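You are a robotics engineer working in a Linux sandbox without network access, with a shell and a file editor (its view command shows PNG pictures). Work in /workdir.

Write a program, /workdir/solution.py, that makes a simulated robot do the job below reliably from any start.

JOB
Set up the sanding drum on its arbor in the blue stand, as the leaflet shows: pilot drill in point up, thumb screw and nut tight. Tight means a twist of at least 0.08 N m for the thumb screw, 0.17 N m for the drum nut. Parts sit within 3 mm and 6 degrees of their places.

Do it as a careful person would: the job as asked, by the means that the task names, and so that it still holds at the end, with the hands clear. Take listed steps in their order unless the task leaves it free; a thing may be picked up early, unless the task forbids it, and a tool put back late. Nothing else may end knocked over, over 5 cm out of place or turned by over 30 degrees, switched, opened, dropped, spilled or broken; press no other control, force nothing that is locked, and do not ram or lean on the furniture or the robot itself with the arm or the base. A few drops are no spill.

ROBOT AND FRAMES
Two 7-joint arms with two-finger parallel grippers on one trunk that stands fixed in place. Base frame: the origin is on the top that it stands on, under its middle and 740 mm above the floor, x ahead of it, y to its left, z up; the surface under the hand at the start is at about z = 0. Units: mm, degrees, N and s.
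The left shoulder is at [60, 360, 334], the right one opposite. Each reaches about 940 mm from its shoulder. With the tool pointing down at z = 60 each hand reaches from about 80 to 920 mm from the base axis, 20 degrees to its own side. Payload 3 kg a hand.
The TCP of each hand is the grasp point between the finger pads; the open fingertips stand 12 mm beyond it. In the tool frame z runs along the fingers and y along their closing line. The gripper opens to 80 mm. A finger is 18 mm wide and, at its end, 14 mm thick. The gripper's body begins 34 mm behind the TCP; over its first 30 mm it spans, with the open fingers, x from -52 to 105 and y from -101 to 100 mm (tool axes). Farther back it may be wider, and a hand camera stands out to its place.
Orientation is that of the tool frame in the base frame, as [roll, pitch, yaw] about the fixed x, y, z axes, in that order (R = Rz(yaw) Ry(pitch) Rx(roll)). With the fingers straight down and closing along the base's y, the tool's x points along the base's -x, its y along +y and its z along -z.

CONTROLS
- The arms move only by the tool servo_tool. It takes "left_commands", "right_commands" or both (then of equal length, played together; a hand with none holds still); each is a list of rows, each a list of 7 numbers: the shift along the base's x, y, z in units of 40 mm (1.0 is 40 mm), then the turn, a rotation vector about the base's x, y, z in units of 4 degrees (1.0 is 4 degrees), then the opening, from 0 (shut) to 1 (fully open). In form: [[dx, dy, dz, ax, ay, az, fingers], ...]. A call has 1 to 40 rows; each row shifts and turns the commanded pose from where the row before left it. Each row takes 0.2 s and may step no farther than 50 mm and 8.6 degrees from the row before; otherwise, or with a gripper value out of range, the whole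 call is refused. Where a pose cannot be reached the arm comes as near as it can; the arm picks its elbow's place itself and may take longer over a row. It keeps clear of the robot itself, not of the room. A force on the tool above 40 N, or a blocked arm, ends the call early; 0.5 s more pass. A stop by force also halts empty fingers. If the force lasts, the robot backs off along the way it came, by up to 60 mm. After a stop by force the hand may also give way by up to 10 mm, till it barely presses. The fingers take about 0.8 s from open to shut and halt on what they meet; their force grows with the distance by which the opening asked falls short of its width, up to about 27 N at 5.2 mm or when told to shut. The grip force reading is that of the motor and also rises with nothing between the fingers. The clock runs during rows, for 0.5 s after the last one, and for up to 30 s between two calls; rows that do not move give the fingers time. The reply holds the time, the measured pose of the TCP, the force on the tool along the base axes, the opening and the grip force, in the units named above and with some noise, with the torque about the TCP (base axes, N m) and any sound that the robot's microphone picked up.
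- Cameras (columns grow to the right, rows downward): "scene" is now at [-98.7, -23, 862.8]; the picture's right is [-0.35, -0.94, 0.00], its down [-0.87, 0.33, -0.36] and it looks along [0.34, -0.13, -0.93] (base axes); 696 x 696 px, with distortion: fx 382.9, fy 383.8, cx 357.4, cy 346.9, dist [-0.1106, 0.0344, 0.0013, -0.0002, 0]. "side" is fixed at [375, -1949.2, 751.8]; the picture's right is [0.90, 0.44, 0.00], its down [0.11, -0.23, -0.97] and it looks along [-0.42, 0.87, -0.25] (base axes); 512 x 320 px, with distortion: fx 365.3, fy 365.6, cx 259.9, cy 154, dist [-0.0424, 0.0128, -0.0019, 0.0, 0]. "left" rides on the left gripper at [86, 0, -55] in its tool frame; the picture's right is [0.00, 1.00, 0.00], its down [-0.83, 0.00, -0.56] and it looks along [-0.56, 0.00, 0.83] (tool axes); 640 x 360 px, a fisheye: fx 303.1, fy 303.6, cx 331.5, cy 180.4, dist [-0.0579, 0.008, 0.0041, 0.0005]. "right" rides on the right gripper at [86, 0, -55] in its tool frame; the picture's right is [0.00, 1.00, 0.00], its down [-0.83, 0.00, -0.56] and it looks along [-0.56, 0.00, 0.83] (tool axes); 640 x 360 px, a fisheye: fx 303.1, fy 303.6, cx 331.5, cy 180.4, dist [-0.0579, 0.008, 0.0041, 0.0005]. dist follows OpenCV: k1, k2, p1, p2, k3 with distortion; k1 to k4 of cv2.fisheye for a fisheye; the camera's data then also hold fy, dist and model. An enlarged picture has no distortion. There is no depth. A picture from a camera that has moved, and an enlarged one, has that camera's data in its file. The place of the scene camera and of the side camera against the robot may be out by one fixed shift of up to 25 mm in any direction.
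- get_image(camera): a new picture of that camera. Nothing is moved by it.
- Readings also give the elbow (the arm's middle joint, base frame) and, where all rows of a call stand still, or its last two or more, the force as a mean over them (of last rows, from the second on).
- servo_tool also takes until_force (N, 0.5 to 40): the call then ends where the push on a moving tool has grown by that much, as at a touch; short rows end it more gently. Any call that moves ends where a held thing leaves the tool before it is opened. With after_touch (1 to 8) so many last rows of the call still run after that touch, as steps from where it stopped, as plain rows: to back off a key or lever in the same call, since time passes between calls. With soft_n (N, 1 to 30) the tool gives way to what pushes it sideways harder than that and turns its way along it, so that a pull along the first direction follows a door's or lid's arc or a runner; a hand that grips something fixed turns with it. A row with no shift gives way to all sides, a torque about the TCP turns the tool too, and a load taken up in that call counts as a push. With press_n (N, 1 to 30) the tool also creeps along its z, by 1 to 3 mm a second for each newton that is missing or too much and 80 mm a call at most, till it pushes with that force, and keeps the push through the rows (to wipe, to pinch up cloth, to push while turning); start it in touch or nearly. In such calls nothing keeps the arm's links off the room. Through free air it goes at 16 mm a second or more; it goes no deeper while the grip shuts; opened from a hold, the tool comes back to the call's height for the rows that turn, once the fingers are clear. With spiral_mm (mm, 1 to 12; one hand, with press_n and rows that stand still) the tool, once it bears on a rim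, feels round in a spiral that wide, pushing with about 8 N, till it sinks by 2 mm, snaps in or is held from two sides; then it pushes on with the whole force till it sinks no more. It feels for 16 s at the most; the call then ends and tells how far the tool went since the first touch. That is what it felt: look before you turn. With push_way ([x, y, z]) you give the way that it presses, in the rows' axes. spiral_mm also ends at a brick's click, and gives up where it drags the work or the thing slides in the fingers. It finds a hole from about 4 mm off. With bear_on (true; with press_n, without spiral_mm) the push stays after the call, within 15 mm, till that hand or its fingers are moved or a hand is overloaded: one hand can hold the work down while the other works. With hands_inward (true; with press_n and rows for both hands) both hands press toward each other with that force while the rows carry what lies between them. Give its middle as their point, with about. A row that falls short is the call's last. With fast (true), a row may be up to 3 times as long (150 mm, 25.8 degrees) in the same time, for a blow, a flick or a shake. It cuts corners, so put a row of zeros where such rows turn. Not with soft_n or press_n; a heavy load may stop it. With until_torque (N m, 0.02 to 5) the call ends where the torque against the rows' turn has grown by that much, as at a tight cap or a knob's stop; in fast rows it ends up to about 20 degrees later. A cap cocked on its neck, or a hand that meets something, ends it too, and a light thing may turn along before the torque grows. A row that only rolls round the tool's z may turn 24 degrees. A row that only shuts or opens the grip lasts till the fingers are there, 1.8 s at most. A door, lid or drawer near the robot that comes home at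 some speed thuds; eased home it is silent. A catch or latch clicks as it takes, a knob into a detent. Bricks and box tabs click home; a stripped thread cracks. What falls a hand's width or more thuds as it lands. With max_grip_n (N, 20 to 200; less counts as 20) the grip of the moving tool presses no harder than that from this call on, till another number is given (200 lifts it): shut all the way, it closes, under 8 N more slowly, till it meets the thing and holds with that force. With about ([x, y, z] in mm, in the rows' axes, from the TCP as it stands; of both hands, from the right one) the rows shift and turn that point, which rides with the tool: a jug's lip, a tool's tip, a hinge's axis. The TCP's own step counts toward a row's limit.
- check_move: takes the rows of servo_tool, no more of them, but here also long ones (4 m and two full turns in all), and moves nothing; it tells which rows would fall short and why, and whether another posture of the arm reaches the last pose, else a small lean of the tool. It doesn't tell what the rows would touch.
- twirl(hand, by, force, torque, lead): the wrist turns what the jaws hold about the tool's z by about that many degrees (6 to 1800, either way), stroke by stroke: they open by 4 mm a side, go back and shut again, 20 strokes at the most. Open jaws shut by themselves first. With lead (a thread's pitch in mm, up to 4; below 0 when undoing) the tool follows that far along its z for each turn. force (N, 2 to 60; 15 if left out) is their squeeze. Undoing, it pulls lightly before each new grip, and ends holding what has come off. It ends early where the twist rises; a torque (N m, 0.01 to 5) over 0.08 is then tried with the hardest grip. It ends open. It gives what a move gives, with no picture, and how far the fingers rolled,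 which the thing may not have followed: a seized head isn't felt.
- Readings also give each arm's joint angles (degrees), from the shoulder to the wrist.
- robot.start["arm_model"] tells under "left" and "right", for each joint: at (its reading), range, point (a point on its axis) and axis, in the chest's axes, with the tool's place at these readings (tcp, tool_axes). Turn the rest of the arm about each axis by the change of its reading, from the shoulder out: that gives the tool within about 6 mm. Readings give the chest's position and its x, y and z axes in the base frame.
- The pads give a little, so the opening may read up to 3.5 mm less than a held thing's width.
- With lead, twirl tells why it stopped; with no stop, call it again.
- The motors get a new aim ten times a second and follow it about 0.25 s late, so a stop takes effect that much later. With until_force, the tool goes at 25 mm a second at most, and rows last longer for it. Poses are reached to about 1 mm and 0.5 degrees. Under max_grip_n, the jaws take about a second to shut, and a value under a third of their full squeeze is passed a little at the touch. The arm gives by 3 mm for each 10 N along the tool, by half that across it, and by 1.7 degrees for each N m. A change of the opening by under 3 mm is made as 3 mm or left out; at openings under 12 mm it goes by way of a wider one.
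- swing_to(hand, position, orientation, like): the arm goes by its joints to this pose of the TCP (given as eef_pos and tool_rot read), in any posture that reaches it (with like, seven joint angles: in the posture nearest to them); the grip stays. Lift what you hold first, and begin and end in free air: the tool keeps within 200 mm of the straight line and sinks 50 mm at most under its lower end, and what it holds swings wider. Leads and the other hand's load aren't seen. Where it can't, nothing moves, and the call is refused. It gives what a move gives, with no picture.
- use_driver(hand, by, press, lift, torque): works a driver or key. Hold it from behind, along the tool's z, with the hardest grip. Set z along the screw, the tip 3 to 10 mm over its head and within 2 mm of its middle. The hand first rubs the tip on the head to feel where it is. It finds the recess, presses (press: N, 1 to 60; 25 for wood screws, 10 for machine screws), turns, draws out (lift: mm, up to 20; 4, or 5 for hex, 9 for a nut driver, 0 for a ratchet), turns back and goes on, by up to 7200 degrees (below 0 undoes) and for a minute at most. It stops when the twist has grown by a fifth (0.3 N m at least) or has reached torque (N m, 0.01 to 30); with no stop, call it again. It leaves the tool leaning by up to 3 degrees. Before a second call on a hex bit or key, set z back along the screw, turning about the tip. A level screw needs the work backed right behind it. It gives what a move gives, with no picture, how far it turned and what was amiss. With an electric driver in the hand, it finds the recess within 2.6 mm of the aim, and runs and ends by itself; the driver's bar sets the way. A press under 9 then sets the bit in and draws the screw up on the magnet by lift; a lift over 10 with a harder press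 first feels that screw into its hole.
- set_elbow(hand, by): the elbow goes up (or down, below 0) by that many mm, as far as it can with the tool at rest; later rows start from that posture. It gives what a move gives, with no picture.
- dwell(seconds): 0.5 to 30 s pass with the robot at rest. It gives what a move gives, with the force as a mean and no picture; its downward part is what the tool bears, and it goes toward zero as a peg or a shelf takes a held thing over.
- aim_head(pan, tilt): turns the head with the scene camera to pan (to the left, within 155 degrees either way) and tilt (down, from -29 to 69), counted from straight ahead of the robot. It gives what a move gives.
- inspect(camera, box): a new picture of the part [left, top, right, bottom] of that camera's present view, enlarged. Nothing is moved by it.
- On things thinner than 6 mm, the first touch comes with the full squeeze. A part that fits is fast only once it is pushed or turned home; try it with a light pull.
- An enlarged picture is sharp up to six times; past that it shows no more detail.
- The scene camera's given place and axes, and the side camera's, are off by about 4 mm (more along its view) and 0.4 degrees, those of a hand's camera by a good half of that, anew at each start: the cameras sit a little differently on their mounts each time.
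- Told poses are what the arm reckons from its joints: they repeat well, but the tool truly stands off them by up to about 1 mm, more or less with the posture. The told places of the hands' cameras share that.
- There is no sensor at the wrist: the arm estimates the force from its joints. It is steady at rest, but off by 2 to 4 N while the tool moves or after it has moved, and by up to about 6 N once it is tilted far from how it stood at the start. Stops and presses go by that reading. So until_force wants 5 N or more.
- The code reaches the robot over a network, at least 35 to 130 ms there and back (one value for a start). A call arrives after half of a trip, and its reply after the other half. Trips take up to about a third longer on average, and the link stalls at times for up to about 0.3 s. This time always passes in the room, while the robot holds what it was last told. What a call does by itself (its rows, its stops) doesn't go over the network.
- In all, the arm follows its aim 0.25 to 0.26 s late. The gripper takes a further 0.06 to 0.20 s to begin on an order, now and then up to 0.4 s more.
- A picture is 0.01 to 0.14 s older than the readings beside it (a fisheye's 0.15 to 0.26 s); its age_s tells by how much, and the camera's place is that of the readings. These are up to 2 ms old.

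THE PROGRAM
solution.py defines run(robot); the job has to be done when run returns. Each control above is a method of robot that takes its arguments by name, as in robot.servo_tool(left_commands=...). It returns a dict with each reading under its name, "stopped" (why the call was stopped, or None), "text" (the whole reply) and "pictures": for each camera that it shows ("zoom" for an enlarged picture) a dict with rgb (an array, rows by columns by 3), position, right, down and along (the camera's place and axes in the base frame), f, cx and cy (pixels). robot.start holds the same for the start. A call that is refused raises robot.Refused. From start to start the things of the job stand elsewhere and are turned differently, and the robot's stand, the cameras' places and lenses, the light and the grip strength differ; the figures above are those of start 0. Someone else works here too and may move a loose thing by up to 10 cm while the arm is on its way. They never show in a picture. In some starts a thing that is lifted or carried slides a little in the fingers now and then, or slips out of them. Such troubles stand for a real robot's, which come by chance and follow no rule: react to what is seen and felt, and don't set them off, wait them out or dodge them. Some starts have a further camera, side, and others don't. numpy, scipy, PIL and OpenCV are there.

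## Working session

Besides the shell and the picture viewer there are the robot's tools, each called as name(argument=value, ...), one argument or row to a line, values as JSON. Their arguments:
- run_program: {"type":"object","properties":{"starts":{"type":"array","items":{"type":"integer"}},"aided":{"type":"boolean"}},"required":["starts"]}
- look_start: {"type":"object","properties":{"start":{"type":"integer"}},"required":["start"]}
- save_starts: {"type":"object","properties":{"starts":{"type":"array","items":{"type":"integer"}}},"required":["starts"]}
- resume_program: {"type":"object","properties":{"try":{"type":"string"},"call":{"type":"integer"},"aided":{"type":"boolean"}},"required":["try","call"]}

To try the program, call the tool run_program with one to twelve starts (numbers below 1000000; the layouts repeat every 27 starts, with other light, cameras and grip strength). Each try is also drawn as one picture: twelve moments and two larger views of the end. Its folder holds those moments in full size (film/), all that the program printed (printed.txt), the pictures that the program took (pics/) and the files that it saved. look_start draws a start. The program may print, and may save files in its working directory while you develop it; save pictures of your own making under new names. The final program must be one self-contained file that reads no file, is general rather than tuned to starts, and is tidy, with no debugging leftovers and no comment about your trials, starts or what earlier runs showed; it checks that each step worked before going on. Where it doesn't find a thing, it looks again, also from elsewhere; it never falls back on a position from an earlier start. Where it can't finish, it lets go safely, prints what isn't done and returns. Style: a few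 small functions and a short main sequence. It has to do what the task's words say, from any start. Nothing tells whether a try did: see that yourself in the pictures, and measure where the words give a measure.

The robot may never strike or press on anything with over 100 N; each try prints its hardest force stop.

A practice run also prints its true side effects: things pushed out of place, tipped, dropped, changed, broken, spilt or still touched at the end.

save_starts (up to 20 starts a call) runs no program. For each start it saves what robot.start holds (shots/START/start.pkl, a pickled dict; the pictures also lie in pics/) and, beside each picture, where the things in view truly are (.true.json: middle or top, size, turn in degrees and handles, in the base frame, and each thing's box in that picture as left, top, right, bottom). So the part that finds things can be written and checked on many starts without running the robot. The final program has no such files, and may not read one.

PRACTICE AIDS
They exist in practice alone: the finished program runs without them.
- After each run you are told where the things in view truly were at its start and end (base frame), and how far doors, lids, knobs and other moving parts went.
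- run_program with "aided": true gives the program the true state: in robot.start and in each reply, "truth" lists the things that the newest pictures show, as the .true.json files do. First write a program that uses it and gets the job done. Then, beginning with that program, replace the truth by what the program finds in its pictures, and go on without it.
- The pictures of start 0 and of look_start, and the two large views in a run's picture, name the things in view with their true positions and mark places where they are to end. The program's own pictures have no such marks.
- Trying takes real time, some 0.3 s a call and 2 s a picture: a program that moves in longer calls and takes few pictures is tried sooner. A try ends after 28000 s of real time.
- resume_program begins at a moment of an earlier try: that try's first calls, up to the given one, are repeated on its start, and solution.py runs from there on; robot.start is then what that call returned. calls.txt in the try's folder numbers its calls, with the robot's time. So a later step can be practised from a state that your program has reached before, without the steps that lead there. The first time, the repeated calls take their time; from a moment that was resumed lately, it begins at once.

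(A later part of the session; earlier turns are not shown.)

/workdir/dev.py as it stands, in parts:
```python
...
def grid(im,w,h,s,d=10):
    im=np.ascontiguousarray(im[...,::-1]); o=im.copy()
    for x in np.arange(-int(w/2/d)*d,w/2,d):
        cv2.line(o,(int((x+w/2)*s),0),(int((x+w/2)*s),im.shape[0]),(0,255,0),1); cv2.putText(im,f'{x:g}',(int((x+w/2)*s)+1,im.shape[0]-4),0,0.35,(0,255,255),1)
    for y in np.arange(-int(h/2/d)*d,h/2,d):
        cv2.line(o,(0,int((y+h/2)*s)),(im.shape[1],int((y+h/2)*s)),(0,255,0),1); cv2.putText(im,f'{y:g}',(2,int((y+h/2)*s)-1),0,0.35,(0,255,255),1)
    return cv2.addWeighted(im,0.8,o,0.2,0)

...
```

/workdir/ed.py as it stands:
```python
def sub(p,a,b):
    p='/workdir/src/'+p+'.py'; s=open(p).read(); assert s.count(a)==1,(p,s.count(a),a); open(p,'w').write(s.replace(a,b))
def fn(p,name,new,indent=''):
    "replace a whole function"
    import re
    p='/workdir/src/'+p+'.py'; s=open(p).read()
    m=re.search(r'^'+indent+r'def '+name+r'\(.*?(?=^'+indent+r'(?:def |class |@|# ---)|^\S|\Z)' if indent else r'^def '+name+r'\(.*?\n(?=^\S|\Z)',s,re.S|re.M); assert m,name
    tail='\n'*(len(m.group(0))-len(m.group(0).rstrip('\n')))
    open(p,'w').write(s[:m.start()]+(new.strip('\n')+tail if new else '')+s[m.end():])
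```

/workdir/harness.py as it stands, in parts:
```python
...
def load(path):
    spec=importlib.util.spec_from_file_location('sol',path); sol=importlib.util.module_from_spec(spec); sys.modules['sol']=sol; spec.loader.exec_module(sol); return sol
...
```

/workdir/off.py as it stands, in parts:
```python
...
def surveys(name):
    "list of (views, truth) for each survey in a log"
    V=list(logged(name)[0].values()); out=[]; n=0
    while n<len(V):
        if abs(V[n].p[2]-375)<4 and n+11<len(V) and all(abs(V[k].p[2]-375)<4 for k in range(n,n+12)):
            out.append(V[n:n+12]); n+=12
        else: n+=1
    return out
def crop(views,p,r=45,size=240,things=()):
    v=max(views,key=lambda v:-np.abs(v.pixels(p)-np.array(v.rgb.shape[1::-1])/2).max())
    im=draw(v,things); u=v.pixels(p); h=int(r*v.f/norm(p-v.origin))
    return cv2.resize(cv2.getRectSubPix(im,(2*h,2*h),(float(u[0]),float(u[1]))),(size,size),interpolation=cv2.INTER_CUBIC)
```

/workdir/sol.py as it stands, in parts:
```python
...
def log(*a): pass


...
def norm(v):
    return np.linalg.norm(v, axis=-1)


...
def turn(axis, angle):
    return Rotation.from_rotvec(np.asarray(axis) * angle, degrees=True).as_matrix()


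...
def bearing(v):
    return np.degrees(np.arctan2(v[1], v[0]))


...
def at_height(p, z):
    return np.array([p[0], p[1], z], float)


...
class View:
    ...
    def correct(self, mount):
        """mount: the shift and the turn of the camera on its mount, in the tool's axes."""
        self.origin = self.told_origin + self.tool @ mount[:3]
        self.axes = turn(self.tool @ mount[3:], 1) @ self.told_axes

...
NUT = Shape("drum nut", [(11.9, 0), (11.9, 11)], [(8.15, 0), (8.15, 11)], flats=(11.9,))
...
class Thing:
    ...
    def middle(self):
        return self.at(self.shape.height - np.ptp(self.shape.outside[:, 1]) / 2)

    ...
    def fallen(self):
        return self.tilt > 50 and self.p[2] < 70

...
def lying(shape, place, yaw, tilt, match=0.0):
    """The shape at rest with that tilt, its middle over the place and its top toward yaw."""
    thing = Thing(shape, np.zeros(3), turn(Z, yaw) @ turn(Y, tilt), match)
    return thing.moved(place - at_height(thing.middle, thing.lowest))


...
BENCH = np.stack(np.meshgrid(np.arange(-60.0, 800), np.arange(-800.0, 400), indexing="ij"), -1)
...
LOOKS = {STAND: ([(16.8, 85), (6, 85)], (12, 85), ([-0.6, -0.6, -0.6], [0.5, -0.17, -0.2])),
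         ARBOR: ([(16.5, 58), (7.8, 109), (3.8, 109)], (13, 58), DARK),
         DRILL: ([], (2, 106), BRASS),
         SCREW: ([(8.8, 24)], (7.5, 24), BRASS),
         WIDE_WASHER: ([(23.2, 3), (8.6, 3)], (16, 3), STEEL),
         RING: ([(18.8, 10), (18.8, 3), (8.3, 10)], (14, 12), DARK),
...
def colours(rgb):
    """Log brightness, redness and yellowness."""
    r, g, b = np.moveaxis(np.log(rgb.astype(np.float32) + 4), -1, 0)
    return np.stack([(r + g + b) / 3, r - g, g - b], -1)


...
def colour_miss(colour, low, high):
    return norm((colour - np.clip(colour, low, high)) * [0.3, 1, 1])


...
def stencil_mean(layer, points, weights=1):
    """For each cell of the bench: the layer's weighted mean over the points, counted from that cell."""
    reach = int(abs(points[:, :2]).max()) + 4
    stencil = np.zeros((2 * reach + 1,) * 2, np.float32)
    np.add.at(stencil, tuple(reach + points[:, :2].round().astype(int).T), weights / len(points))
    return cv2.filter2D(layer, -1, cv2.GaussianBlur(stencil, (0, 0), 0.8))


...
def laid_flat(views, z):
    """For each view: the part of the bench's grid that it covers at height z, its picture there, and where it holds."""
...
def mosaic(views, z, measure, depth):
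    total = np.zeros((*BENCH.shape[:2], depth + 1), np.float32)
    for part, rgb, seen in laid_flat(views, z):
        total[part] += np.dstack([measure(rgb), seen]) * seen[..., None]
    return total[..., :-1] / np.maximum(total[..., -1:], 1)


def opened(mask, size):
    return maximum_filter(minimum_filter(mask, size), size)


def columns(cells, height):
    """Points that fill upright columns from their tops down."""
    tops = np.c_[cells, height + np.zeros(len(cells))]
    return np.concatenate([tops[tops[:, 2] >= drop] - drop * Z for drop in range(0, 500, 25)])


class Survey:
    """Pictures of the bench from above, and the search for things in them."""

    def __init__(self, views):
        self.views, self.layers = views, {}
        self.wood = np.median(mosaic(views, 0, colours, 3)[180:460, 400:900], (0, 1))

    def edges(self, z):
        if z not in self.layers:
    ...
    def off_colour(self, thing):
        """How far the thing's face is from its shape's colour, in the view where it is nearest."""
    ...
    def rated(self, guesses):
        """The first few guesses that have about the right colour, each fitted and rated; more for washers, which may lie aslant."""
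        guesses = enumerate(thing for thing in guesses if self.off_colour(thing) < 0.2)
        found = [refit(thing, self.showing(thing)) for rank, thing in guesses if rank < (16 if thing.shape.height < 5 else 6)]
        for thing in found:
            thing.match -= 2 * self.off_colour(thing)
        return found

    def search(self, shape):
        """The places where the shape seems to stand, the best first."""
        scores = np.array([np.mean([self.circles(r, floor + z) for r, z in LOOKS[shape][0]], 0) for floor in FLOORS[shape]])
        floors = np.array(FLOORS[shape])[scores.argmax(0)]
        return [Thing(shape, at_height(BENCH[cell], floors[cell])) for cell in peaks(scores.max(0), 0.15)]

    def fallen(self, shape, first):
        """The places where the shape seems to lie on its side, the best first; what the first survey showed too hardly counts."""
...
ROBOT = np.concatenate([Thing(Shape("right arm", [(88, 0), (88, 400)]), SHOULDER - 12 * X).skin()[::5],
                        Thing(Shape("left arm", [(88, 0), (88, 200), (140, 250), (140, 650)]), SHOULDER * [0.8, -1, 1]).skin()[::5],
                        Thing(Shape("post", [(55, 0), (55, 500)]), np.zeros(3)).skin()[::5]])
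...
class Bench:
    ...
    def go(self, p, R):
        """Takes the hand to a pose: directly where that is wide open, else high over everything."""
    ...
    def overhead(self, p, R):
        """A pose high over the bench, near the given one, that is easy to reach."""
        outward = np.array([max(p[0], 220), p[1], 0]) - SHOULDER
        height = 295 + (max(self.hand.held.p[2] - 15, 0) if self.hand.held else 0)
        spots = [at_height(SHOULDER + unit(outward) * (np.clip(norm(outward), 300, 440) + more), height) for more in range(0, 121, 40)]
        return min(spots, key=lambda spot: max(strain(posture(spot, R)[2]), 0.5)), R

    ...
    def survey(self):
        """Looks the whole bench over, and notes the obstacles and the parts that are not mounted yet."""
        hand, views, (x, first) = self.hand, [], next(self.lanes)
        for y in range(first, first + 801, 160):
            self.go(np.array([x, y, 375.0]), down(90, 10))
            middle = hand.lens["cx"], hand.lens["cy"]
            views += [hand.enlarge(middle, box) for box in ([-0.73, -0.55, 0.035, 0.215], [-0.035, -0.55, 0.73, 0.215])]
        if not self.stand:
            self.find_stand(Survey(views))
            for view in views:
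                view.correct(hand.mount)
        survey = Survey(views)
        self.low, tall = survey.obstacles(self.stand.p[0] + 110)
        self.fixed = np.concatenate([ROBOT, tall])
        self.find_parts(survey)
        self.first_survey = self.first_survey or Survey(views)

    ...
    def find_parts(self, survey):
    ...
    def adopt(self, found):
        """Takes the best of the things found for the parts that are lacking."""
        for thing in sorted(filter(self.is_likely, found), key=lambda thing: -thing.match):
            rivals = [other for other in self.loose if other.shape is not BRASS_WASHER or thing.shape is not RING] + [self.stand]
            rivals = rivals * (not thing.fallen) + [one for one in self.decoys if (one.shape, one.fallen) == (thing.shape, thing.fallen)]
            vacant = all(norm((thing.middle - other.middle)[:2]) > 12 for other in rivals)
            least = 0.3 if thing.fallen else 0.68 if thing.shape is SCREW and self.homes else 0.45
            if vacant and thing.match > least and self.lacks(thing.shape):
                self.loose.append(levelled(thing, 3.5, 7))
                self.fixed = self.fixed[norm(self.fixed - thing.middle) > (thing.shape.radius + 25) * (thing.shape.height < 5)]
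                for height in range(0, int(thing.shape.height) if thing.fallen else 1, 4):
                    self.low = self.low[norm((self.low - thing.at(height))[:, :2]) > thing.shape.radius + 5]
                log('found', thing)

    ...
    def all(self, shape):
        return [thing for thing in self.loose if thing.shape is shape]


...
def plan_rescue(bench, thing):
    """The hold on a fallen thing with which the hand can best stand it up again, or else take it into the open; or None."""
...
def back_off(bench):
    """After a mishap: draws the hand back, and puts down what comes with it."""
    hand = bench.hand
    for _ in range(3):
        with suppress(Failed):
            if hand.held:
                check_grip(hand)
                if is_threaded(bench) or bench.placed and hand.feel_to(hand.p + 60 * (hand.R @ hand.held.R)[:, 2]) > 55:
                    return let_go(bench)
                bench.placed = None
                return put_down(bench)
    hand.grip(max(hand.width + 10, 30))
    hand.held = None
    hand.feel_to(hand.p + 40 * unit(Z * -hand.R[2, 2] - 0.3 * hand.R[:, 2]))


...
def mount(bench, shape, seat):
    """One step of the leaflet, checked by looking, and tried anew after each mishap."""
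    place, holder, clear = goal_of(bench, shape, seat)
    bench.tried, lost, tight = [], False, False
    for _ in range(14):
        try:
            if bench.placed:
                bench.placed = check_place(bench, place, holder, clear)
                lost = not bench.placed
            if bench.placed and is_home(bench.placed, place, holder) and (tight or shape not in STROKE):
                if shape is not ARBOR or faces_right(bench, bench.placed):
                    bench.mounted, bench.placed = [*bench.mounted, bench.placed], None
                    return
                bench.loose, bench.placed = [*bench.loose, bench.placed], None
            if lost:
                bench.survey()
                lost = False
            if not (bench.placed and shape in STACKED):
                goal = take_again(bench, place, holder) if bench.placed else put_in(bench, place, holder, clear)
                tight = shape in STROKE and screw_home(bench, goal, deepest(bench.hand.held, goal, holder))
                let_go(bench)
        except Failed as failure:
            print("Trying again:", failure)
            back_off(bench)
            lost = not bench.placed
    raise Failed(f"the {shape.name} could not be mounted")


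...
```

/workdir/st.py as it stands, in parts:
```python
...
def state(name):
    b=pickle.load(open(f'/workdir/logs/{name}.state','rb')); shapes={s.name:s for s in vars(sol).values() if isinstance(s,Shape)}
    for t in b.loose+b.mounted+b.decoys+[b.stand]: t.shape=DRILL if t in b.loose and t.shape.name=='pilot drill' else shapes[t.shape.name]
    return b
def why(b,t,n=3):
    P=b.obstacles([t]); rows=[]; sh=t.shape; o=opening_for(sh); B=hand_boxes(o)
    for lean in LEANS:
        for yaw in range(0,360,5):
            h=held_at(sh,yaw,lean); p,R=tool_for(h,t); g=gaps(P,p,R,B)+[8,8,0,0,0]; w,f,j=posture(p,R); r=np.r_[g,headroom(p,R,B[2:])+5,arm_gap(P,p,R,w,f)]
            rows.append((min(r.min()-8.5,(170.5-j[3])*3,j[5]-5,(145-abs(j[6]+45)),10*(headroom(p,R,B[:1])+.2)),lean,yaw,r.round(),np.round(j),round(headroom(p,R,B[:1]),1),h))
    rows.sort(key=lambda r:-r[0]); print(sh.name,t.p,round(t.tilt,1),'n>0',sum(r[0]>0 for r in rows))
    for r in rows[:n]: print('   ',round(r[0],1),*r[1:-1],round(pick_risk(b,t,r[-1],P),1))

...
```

```bash
cd /workdir && cp -r src src_h1b && cat > /tmp/e.py <<'E'
import sys; sys.path.insert(0,'/workdir')
from ed import *
fn('c_survey','obstacles','''
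    def obstacles(self):
        """Points on whatever lies on the wood, and points in the leaflets and in the wall behind the bench."""
        wood, x = np.zeros(BENCH.shape[:2], bool), BENCH[..., 0]
        for part, rgb, seen in laid_flat(self.views, 0):
            wood[part] |= seen & (norm((colours(cv2.blur(rgb, (3, 3))) - self.wood)[..., 1:]) < 0.075)
        low = opened(~wood, 5)
        wood = opened(~low, 21)
        wall = BENCH[(x > x[opened(wood, 61)].max()) & (BENCH % 15 == 0).all(-1)]
        return columns(BENCH[low & (BENCH % 4 == 0).all(-1)], 12), np.concatenate([columns(wall, 475), *leaflets(np.float32(wood))])
''',indent='    ')
sub('c_survey','class Survey:','''def grid(xs, ys):
    return np.array([*product(xs, ys, [0])], float)


def leaflets(wood):
    """Points in the leaflets: sloping boards 420 wide, each with wood before its foot and beside its ends, but none on it."""
    board, yaws = grid(range(0, 194, 12), range(-210, 211, 14)), range(-14, 15, 2)
    across, ends = range(-208, 209, 2), [*range(-230, -211, 2), *range(212, 231, 2)]
    patches = (grid(range(-20, 0, 2), across), 0.7), (grid(range(1, 50, 2), ends), 0.3), (grid(range(1, 50, 2), across), -1)
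    scores = np.array([sum(weight * stencil_mean(wood, patch @ turn(Z, yaw).T) for patch, weight in patches) for yaw in yaws])
    best = scores.max(0) * (BENCH[..., 0] > 350)
    for cell in map(tuple, np.argwhere((best == maximum_filter(best, (61, 601))) & (best > 0.6))):
        log('leaflet', BENCH[cell], yaws[scores[:, cell[0], cell[1]].argmax()], best[cell])
        yield columns(BENCH[cell] + (board @ turn(Z, yaws[scores[:, cell[0], cell[1]].argmax()]).T)[:, :2], np.minimum(2 * board[:, 0] + 8, 270))


class Survey:''')
sub('d_bench','survey.obstacles(self.stand.p[0] + 110)','survey.obstacles()')
sub('d_bench','''                self.fixed = self.fixed[norm(self.fixed - thing.middle) > (thing.shape.radius + 25) * (thing.shape.height < 5)]
''','')
E
python3 /tmp/e.py; cat > a.py <<'E'
from st import *
import glob
ims=[]
def one(name,V,T):
    s=Survey(V); out=[]; sol.log=lambda *a: out.append(a[1:]) if a[0]=='leaflet' else 0
    t0=time.time(); low,tall=s.obstacles()
    L=[(np.round(np.array(t['centre'][:2])-96.5*np.array([np.cos(np.radians(t['yaw']+90)),np.sin(np.radians(t['yaw']+90))])),t['yaw']+90) for t in T if t['name']=='leaflet']
    print(name,L,'|',[(a[0],a[1],round(float(a[2]),2)) for a in out],round(time.time()-t0,1),flush=True)
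    im=mosaic(V,0,lambda r:r.astype(np.float32),3).astype(np.uint8)[...,::-1].copy()
    top={}
    for p in tall: top[(p[0],p[1])]=max(top.get((p[0],p[1]),0),p[2])
    for (x,y),h in top.items(): cv2.circle(im,(int(y+800),int(x+60)),2,(0,int(255-min(h,270)*.9),255) if h<300 else (255,0,0),-1)
    im=cv2.resize(im[::-1,::-1],None,fx=.35,fy=.35,interpolation=cv2.INTER_AREA); cv2.putText(im,name,(5,290),0,.6,(0,255,0),2); ims.append(im)
for n in (3,4,6,10):
    D=load(n); one(f'd1_{n}',D['survey'],D['T'])
for name in 'd2_0 g1_1 g1_2 g1_5 g1_8 g1_9 g1_11 g1_12 g1_14 g1_15 g1_16 h1_8 h1_11 h1_x331 h1_x395 h1_x480'.split():
    V=surveys(name)[0]; T={}
    for v in V:
        for t in v.truth: T[(t['name'],tuple(t['centre']))]=t
    one(name,V,T.values())
cv2.imwrite('v/a.png',np.vstack([np.hstack(ims[k:k+4]) for k in range(0,20,4)]))
E
python3 a.py
```

```text
d1_3 [(array([ 528., -448.]), -5.0)] | [(array([ 529., -448.]), -4, 0.94), (array([542., 326.]), 0, 0.8)] 2.2
d1_4 [(array([ 435., -104.]), 1.0)] | [(array([ 435., -104.]), 2, 0.93)] 2.2
d1_6 [(array([ 530., -335.]), -2.0)] | [(array([ 534., -332.]), -2, 0.95), (array([547., 327.]), 0, 0.8)] 2.3
d1_10 [(array([446., -14.]), -1.0), (array([442., 575.]), 0.0)] | [(array([449., -13.]), 0, 0.92)] 2.4
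d2_0 [(array([ 499., -131.]), -4.0)] | [(array([ 499., -135.]), -4, 0.9)] 2.6
g1_1 [(array([490., -76.]), -1.0)] | [(array([488., -78.]), -2, 0.9)] 2.4
g1_2 [(array([520., -44.]), 1.0)] | [(array([520., -44.]), 2, 0.89), (array([ 741., -428.]), 0, 0.61)] 2.4
g1_5 [(array([ 542., -135.]), 0.0)] | [(array([ 544., -132.]), 0, 0.94)] 2.6
g1_8 [(array([ 544., -103.]), -2.0)] | [(array([ 550., -100.]), -2, 0.94)] 2.5
g1_9 [(array([ 474., -136.]), -2.0)] | [(array([ 478., -137.]), -2, 0.92)] 2.3
g1_11 [(array([ 486., -424.]), 2.0), (array([492., 275.]), 0.0)] | [(array([ 488., -419.]), 2, 0.95), (array([493., 281.]), 0, 0.84)] 2.4
g1_12 [(array([492., -85.]), 0.0)] | [(array([498., -84.]), 0, 0.9)] 2.3
g1_14 [(array([ 454., -165.]), 10.0)] | [(array([ 460., -161.]), 10, 0.9)] 2.4
g1_15 [(array([ 547., -167.]), 2.0)] | [(array([ 550., -171.]), 2, 0.89)] 2.3
g1_16 [(array([542., -85.]), 0.0)] | [(array([553., -82.]), 0, 0.91), (array([757., 346.]), 0, 0.6)] 2.5
h1_8 [(array([ 544., -103.]), -2.0)] | [(array([ 550., -100.]), -2, 0.94)] 2.6
h1_11 [(array([ 486., -424.]), 2.0), (array([492., 275.]), 0.0)] | [(array([ 488., -419.]), 2, 0.95), (array([493., 281.]), 0, 0.84)] 2.7
h1_x331 [(array([ 511., -439.]), 3.0)] | [(array([ 513., -438.]), 4, 0.94), (array([546., 328.]), 0, 0.84)] 2.5
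h1_x395 [(array([ 444., -178.]), 0.0)] | [(array([442., 330.]), 0, 0.65), (array([442., 332.]), 0, 0.65), (array([442., 334.]), 0, 0.65), (array([442., 336.]), 0, 0.65), (array([442., 338.]), 0, 0.65), (array([442., 340.]), 0, 0.65), (array([442., 342.]), 0, 0.65), (array([442., 344.]), 0, 0.65), (array([442., 346.]), 0, 0.65), (array([442., 348.]), 0, 0.65), (array([442., 350.]), 0, 0.65), (array([442., 352.]), 0, 0.65), (array([442., 354.]), 0, 0.65), (array([442., 356.]), 0, 0.65), (array([442., 358.]), 0, 0.65), (array([442., 360.]), 0, 0.65), (array([442., 362.]), 0, 0.65), (array([442., 364.]), 0, 0.65), (array([442., 366.]), 0, 0.65), (array([442., 368.]), 0, 0.65), (array([442., 370.]), 0, 0.65), (array([442., 372.]), 0, 0.65), (array([442., 374.]), 0, 0.65), (array([442., 376.]), 0, 0.65), (array([442., 378.]), 0, 0.65), (array([442., 380.]), 0, 0.65), (array([442., 382.]), 0, 0.65), (array([442., 384.]), 0, 0.65), (array([442., 386.]), 0, 0.65), (array([442., 388.]), 0, 0.65), (array([442., 390.]), 0, 0.65), (array([442., 392.]), 0, 0.65), (array([442., 394.]), 0, 0.65), (array([442., 396.]), 0, 0.65), (array([442., 398.]), 0, 0.65), (array([ 444., -180.]), 0, 0.94)] 2.5
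h1_x480 [(array([ 435., -104.]), 1.0)] | [(array([ 438., -105.]), 0, 0.91), (array([ 699., -369.]), 0, 0.61)] 2.5
```

View /workdir/v/a.png

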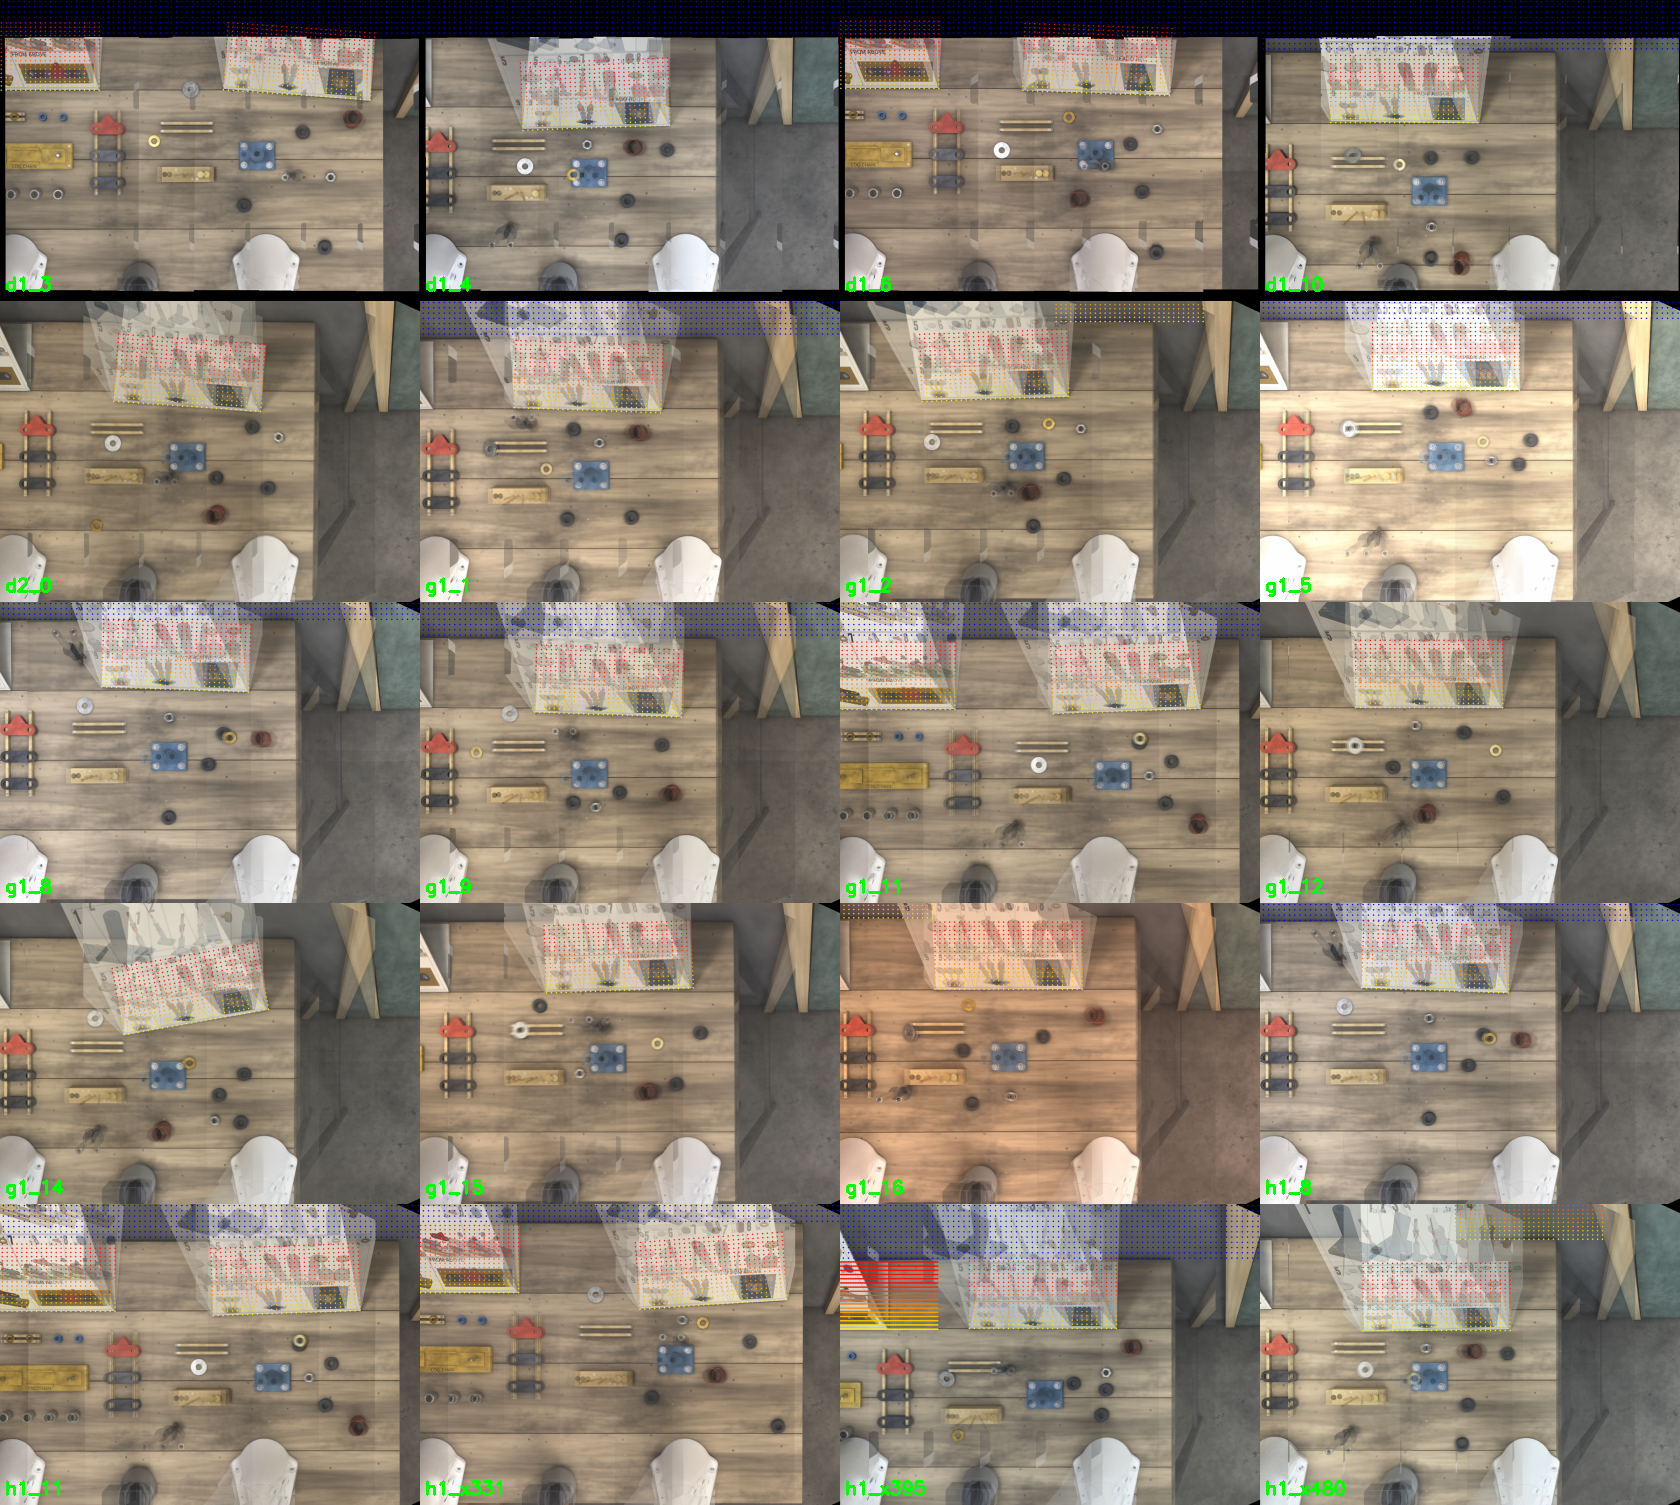

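```bash
cd /workdir && cat > /tmp/e.py <<'E'
import sys; sys.path.insert(0,'/workdir')
from ed import *
fn('c_survey','leaflets','''
def leaflets(wood):
    """Points in the leaflets: sloping boards 420 wide, each with wood before its foot and beside its ends, but none on it."""
    board, turns = grid(range(-3, 194, 12), range(-210, 211, 14)), [turn(Z, yaw).T for yaw in range(-14, 15, 2)]
    across, ends = range(-208, 209, 2), [*range(-230, -211, 2), *range(212, 231, 2)]
    patches = (grid(range(-20, 0, 2), across), 0.7), (grid(range(1, 50, 2), ends), 0.3), (grid(range(1, 50, 2), across), -1)
    scores = np.array([sum(weight * stencil_mean(wood, patch @ R) for patch, weight in patches) for R in turns]) * (BENCH[..., 0] > 350)
    while scores.max() > 0.72:
        best, *cell = np.unravel_index(scores.argmax(), scores.shape)
        log('leaflet', BENCH[*cell], 2 * best - 14, scores.max())
        yield columns(BENCH[tuple(cell)] + (board @ turns[best])[:, :2], np.minimum(2 * board[:, 0] + 10, 270))
        scores[..., max(cell[1] - 400, 0):cell[1] + 400] = 0
''')
sub('f_steps','''    except Failed as failure:
        back_off(bench)
        print(f"Stopped''','''    except (Failed, robot.Refused) as failure:
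        back_off(bench)
        print(f"Stopped''')
sub('f_steps','''    with suppress(Failed):
        bench.go(*bench.overhead(np''','''    with suppress(Failed, robot.Refused):
        bench.go(*bench.overhead(np''')
E
python3 /tmp/e.py; cat > a.py <<'E'
from st import *
b=state('r1_x363_c1'); S=surveys('r1_x363'); S0=surveys('h1_x395')
sol.log=lambda *a: print(*[(x.shape.name,x.p,x.match) if isinstance(x,Thing) else x for x in a]) if a[0] in('leaflet','found','rescue') else 0
for V in (S0[0],*S[:3]):
    for v in V: v.correct(b.hand.mount)
b.first_survey=Survey(S0[0])
for V in S[:3]:
    s=Survey(V); b.low,tall=s.obstacles(); b.fixed=np.concatenate([ROBOT,tall]); b.loose=[]; b.decoys=[]; b.tried=[]
    b.find_parts(s)
    for t in b.loose:
        t=lying(NUT,at_height(t.middle,0),bearing(t.R[:,2]),90); b.loose=[t]; plan_rescue(b,t)
E
python3 a.py
```

```text
leaflet [ 455. -179.] 2 0.91031104
leaflet [ 450. -185.] 2 0.9321698
found ('drum nut', array([ 458.55, -522.14,   11.5 ]), np.float64(0.5677751988698656))
rescue drum nut 32.96970323183571 69.99999999999999 -1.6218184889697304e-16 [-5.16  0.    4.91]
leaflet [ 450. -185.] 2 0.9249701
found ('drum nut', array([ 226.48, -223.19,    4.44]), np.float64(0.46360408604049214))
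rescue drum nut inf None None None
```

```bash
cd /workdir && cat > a.py <<'E'
from st import *
b=state('r1_x363_c1'); S=surveys('r1_x363'); S0=surveys('h1_x395')
for V in (S0[0],*S,*S0[1:]):
    for v in V: v.correct(b.hand.mount)
b.first_survey=Survey(S0[0]); ims=[]
print(b.stand.p)
for V in S[:4]:
    s=Survey(V); b.low,tall=s.obstacles(); b.fixed=np.concatenate([ROBOT,tall]); b.loose=[]; b.decoys=[]; b.tried=[]
    up=s.rated(filter(b.is_likely,s.search(NUT)))
    print('up',[(t.p.round(),round(t.match,2)) for t in up])
    G=list(filter(b.is_likely,s.fallen(NUT,b.first_survey)))
    print('guess',[(t.middle.round(),round(t.match,2),round(s.off_colour(t),2)) for t in G[:6]])
    fl=s.rated(t for t in G if t.match>.6*G[0].match)
    print('fallen',[(t.p.round(),round(t.match,2)) for t in fl])
    for t in sorted(up,key=lambda t:-t.match)[:2]+sorted(fl,key=lambda t:-t.match)[:2]: ims.append(crop(V,t.middle,things=[t]))
    ims+= [ims[-1]*0]*(-len(ims)%4)
    ims.append(crop(V,np.array([454,-525,12.])));ims+= [ims[-1]*0]*3
    for v in V: v.fields={}
ims=[np.hstack(ims[k:k+5]) for k in range(0,len(ims),8)]
cv2.imwrite('v/a.png',np.vstack(ims))
E
python3 a.py
```

```text
[ 254.89 -184.65    0.  ]
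up [(array([ 283., -221.,    1.]), np.float64(-0.06)), (array([ 283., -145.,   -1.]), np.float64(0.34)), (array([179., 206.,   5.]), np.float64(0.21)), (array([254., 206.,   5.]), np.float64(0.3)), (array([ 226., -223.,    2.]), np.float64(0.08)), (array([ 470., -274.,   13.]), np.float64(0.31))]
guess []
fallen []
up [(array([ 282., -220.,    3.]), np.float64(0.19)), (array([ 282., -145.,   -2.]), np.float64(0.34)), (array([253., 204.,   4.]), np.float64(0.22)), (array([181., 203.,  10.]), np.float64(0.27)), (array([ 481., -306.,   18.]), np.float64(0.18)), (array([ 225., -222.,   -1.]), np.float64(0.22))]
guess [(array([ 456., -525.,   12.]), np.float64(0.28), np.float64(0.0)), (array([307., 224.,  12.]), np.float64(0.26), np.float64(0.02)), (array([ 562., -405.,   12.]), np.float64(0.2), np.float64(0.0)), (array([245., 228.,  12.]), np.float64(0.19), np.float64(0.0)), (array([582., 138.,  12.]), np.float64(0.18), np.float64(0.02)), (array([ 226., -197.,   12.]), np.float64(0.18), np.float64(0.13))]
fallen [(array([ 459., -522.,   11.]), np.float64(0.57)), (array([303., 223.,  15.]), np.float64(0.23)), (array([ 562., -394.,   10.]), np.float64(0.2)), (array([238., 244.,  10.]), np.float64(0.25)), (array([577., 137.,   9.]), np.float64(0.1)), (array([ 232., -209.,   12.]), np.float64(0.02))]
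up [(array([ 283., -219.,    2.]), np.float64(0.25)), (array([ 282., -146.,   -1.]), np.float64(0.39)), (array([254., 206.,   5.]), np.float64(0.15)), (array([179., 205.,   6.]), np.float64(0.26)), (array([ 226., -223.,    4.]), np.float64(0.46)), (array([ 482., -306.,   19.]), np.float64(0.17))]
guess [(array([ 457., -524.,   12.]), np.float64(0.28), np.float64(0.0)), (array([ 435., -429.,   12.]), np.float64(0.22), np.float64(0.03)), (array([ 393., -462.,   12.]), np.float64(0.21), np.float64(0.03)), (array([ 389., -418.,   12.]), np.float64(0.18), np.float64(0.04)), (array([ 389., -405.,   12.]), np.float64(0.18), np.float64(0.04)), (array([ 258., -354.,   12.]), np.float64(0.17), np.float64(0.04))]
fallen [(array([ 451., -531.,   11.]), np.float64(0.5)), (array([ 452., -424.,   16.]), np.float64(0.03)), (array([ 386., -445.,   11.]), np.float64(0.1)), (array([ 394., -401.,   12.]), np.float64(0.09)), (array([ 394., -400.,   12.]), np.float64(0.07)), (array([ 237., -371.,   15.]), np.float64(0.09))]
up [(array([ 283., -220.,    3.]), np.float64(-0.02)), (array([ 283., -145.,   -1.]), np.float64(0.36)), (array([254., 206.,   6.]), np.float64(0.27)), (array([178., 206.,   4.]), np.float64(0.16)), (array([ 467., -280.,   13.]), np.float64(0.38)), (array([ 227., -223.,    5.]), np.float64(0.23))]
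guess [(array([ 434., -435.,   12.]), np.float64(0.24), np.float64(0.03)), (array([ 457., -523.,   12.]), np.float64(0.2), np.float64(0.0)), (array([434., 174.,  12.]), np.float64(0.2), np.float64(0.02)), (array([ 392., -463.,   12.]), np.float64(0.19), np.float64(0.03)), (array([ 133., -557.,   12.]), np.float64(0.19), np.float64(0.09)), (array([ 446., -526.,   12.]), np.float64(0.18), np.float64(0.0))]
fallen [(array([ 439., -442.,   17.]), np.float64(0.04)), (array([ 451., -530.,   11.]), np.float64(0.58)), (array([441., 158.,   9.]), np.float64(0.05)), (array([ 385., -445.,   17.]), np.float64(0.1)), (array([ 115., -539.,   15.]), np.float64(0.25)), (array([ 451., -530.,   11.]), np.float64(0.58))]
```

View /workdir/v/a.png

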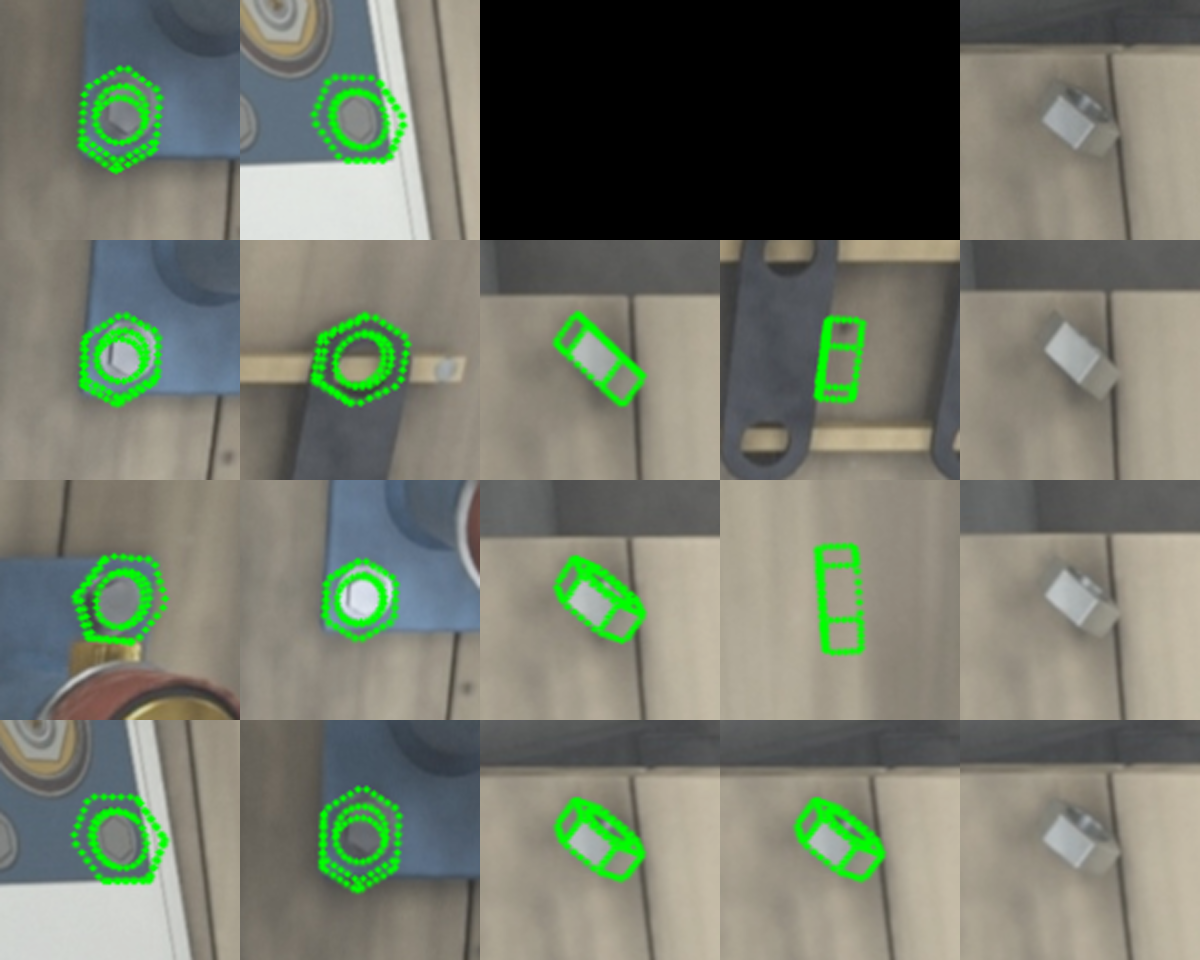

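```bash
cd /workdir && cat > a.py <<'E'
from st import *
b=state('r1_x363_c1'); S=surveys('r1_x363'); S0=surveys('h1_x395')
for V in (S0[0],*S,*S0[1:]):
    for v in V: v.correct(b.hand.mount)
first=Survey(S0[0]); ims=[]
for V in S[:2]:
    s=Survey(V); print(s.wood,first.wood)
    G=s.fallen(NUT,first); print(len(G),[(t.middle.round(),round(t.match,2)) for t in G[:45]])
    now,then=(mosaic(x.views,12,colours,3)-x.wood for x in (s,first))
    new = colour_miss(now, minimum_filter(then, (11, 11, 1)), maximum_filter(then, (11, 11, 1))) > 0.025
    new &= then[..., 0] > -first.wood[0]
    coloured = np.float32((colour_miss(now, *LOOKS[NUT][2]) < 0.04) * (0.1 + 0.9 * new))
    ims.append(cv2.resize((coloured[::-1,::-1]*255).astype(np.uint8),None,fx=.6,fy=.6))
cv2.imwrite('v/a.png',np.hstack(ims))
E
python3 a.py
```

```text
[4.83 0.06 0.12] [4.78 0.05 0.12]
40 [(array([480., 399.,  12.]), np.float64(0.42)), (array([107., 399.,  12.]), np.float64(0.38)), (array([ 450., -373.,   12.]), np.float64(0.31)), (array([504., 374.,  12.]), np.float64(0.28)), (array([164., 399.,  12.]), np.float64(0.27)), (array([ 450., -337.,   12.]), np.float64(0.27)), (array([ 534., -327.,   12.]), np.float64(0.26)), (array([ 518., -298.,   12.]), np.float64(0.26)), (array([503., 301.,  12.]), np.float64(0.25)), (array([ 518., -276.,   12.]), np.float64(0.25)), (array([ 470., -299.,   12.]), np.float64(0.25)), (array([ 449., -303.,   12.]), np.float64(0.25)), (array([577., 328.,  12.]), np.float64(0.25)), (array([ 550., -300.,   12.]), np.float64(0.24)), (array([ 747., -667.,   12.]), np.float64(0.24)), (array([ 457., -279.,   12.]), np.float64(0.24)), (array([ 458., -300.,   12.]), np.float64(0.24)), (array([ 773., -662.,   12.]), np.float64(0.24)), (array([505., 361.,  12.]), np.float64(0.23)), (array([596.,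 338.,  12.]), np.float64(0.23)), (array([558., 317.,  12.]), np.float64(0.23)), (array([ 722., -787.,   12.]), np.float64(0.23)), (array([ 710., -786.,   12.]), np.float64(0.22)), (array([ 785., -660.,   12.]), np.float64(0.22)), (array([552., 346.,  12.]), np.float64(0.22)), (array([542., -26.,  12.]), np.float64(0.22)), (array([701., 117.,  12.]), np.float64(0.22)), (array([683., 386.,  12.]), np.float64(0.22)), (array([ 434., -774.,   12.]), np.float64(0.22)), (array([ 506., -770.,   12.]), np.float64(0.22)), (array([ 551., -344.,   12.]), np.float64(0.22)), (array([ 434., -765.,   12.]), np.float64(0.22)), (array([ 799., -659.,   12.]), np.float64(0.22)), (array([687., 112.,  12.]), np.float64(0.22)), (array([505., 333.,  12.]), np.float64(0.21)), (array([540., 347.,  12.]), np.float64(0.21)), (array([718., 123.,  12.]), np.float64(0.21)), (array([542.,  10.,  12.]), np.float64(0.21)), (array([ 691., -784.,   12.]), np.float64(0.21)), (array([ 447., -213.,   12.]), np.float64(0.21))]
[4.8  0.06 0.12] [4.78 0.05 0.12]
40 [(array([688., 369.,  12.]), np.float64(0.38)), (array([697., 373.,  12.]), np.float64(0.38)), (array([ 451., -380.,   12.]), np.float64(0.3)), (array([ 456., -525.,   12.]), np.float64(0.28)), (array([ 450., -357.,   12.]), np.float64(0.27)), (array([759., 397.,  12.]), np.float64(0.26)), (array([307., 224.,  12.]), np.float64(0.26)), (array([769., 399.,  12.]), np.float64(0.26)), (array([ 530., -740.,   12.]), np.float64(0.26)), (array([642., 392.,  12.]), np.float64(0.25)), (array([ 449., -341.,   12.]), np.float64(0.25)), (array([ 478., -713.,   12.]), np.float64(0.25)), (array([ 467., -298.,   12.]), np.float64(0.21)), (array([616., 378.,  12.]), np.float64(0.2)), (array([799.,  35.,  12.]), np.float64(0.2)), (array([ 562., -405.,   12.]), np.float64(0.2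)), (array([ 551., -679.,   12.]), np.float64(0.19)), (array([ 788., -232.,   12.]), np.float64(0.19)), (array([245., 228.,  12.]), np.float64(0.19)), (array([619., -16.,  12.]), np.float64(0.19)), (array([582., 138.,  12.]), np.float64(0.18)), (array([ 751., -711.,   12.]), np.float64(0.18)), (array([ 226., -197.,   12.]), np.float64(0.18)), (array([596., 351.,  12.]), np.float64(0.18)), (array([ 738., -709.,   12.]), np.float64(0.18)), (array([ 639., -376.,   12.]), np.float64(0.18)), (array([ 520., -339.,   12.]), np.float64(0.18)), (array([571., 183.,  12.]), np.float64(0.17)), (array([ 125., -337.,   12.]), np.float64(0.17)), (array([ 468., -316.,   12.]), np.float64(0.17)), (array([ 780., -716.,   12.]), np.float64(0.17)), (array([ 465., -746.,   12.]), np.float64(0.17)), (array([590., 368.,  12.]), np.float64(0.17)), (array([ 468., -349.,   12.]), np.float64(0.17)), (array([643., 334.,  12.]), np.float64(0.17)), (array([ 516., -615.,   12.]), np.float64(0.17)), (array([ 466., -775.,   12.]), np.float64(0.16)), (array([-32., 379.,  12.]), np.float64(0.16)), (array([ 599., -409.,   12.]), np.float64(0.16)), (array([546., 365.,  12.]), np.float64(0.16))]
```

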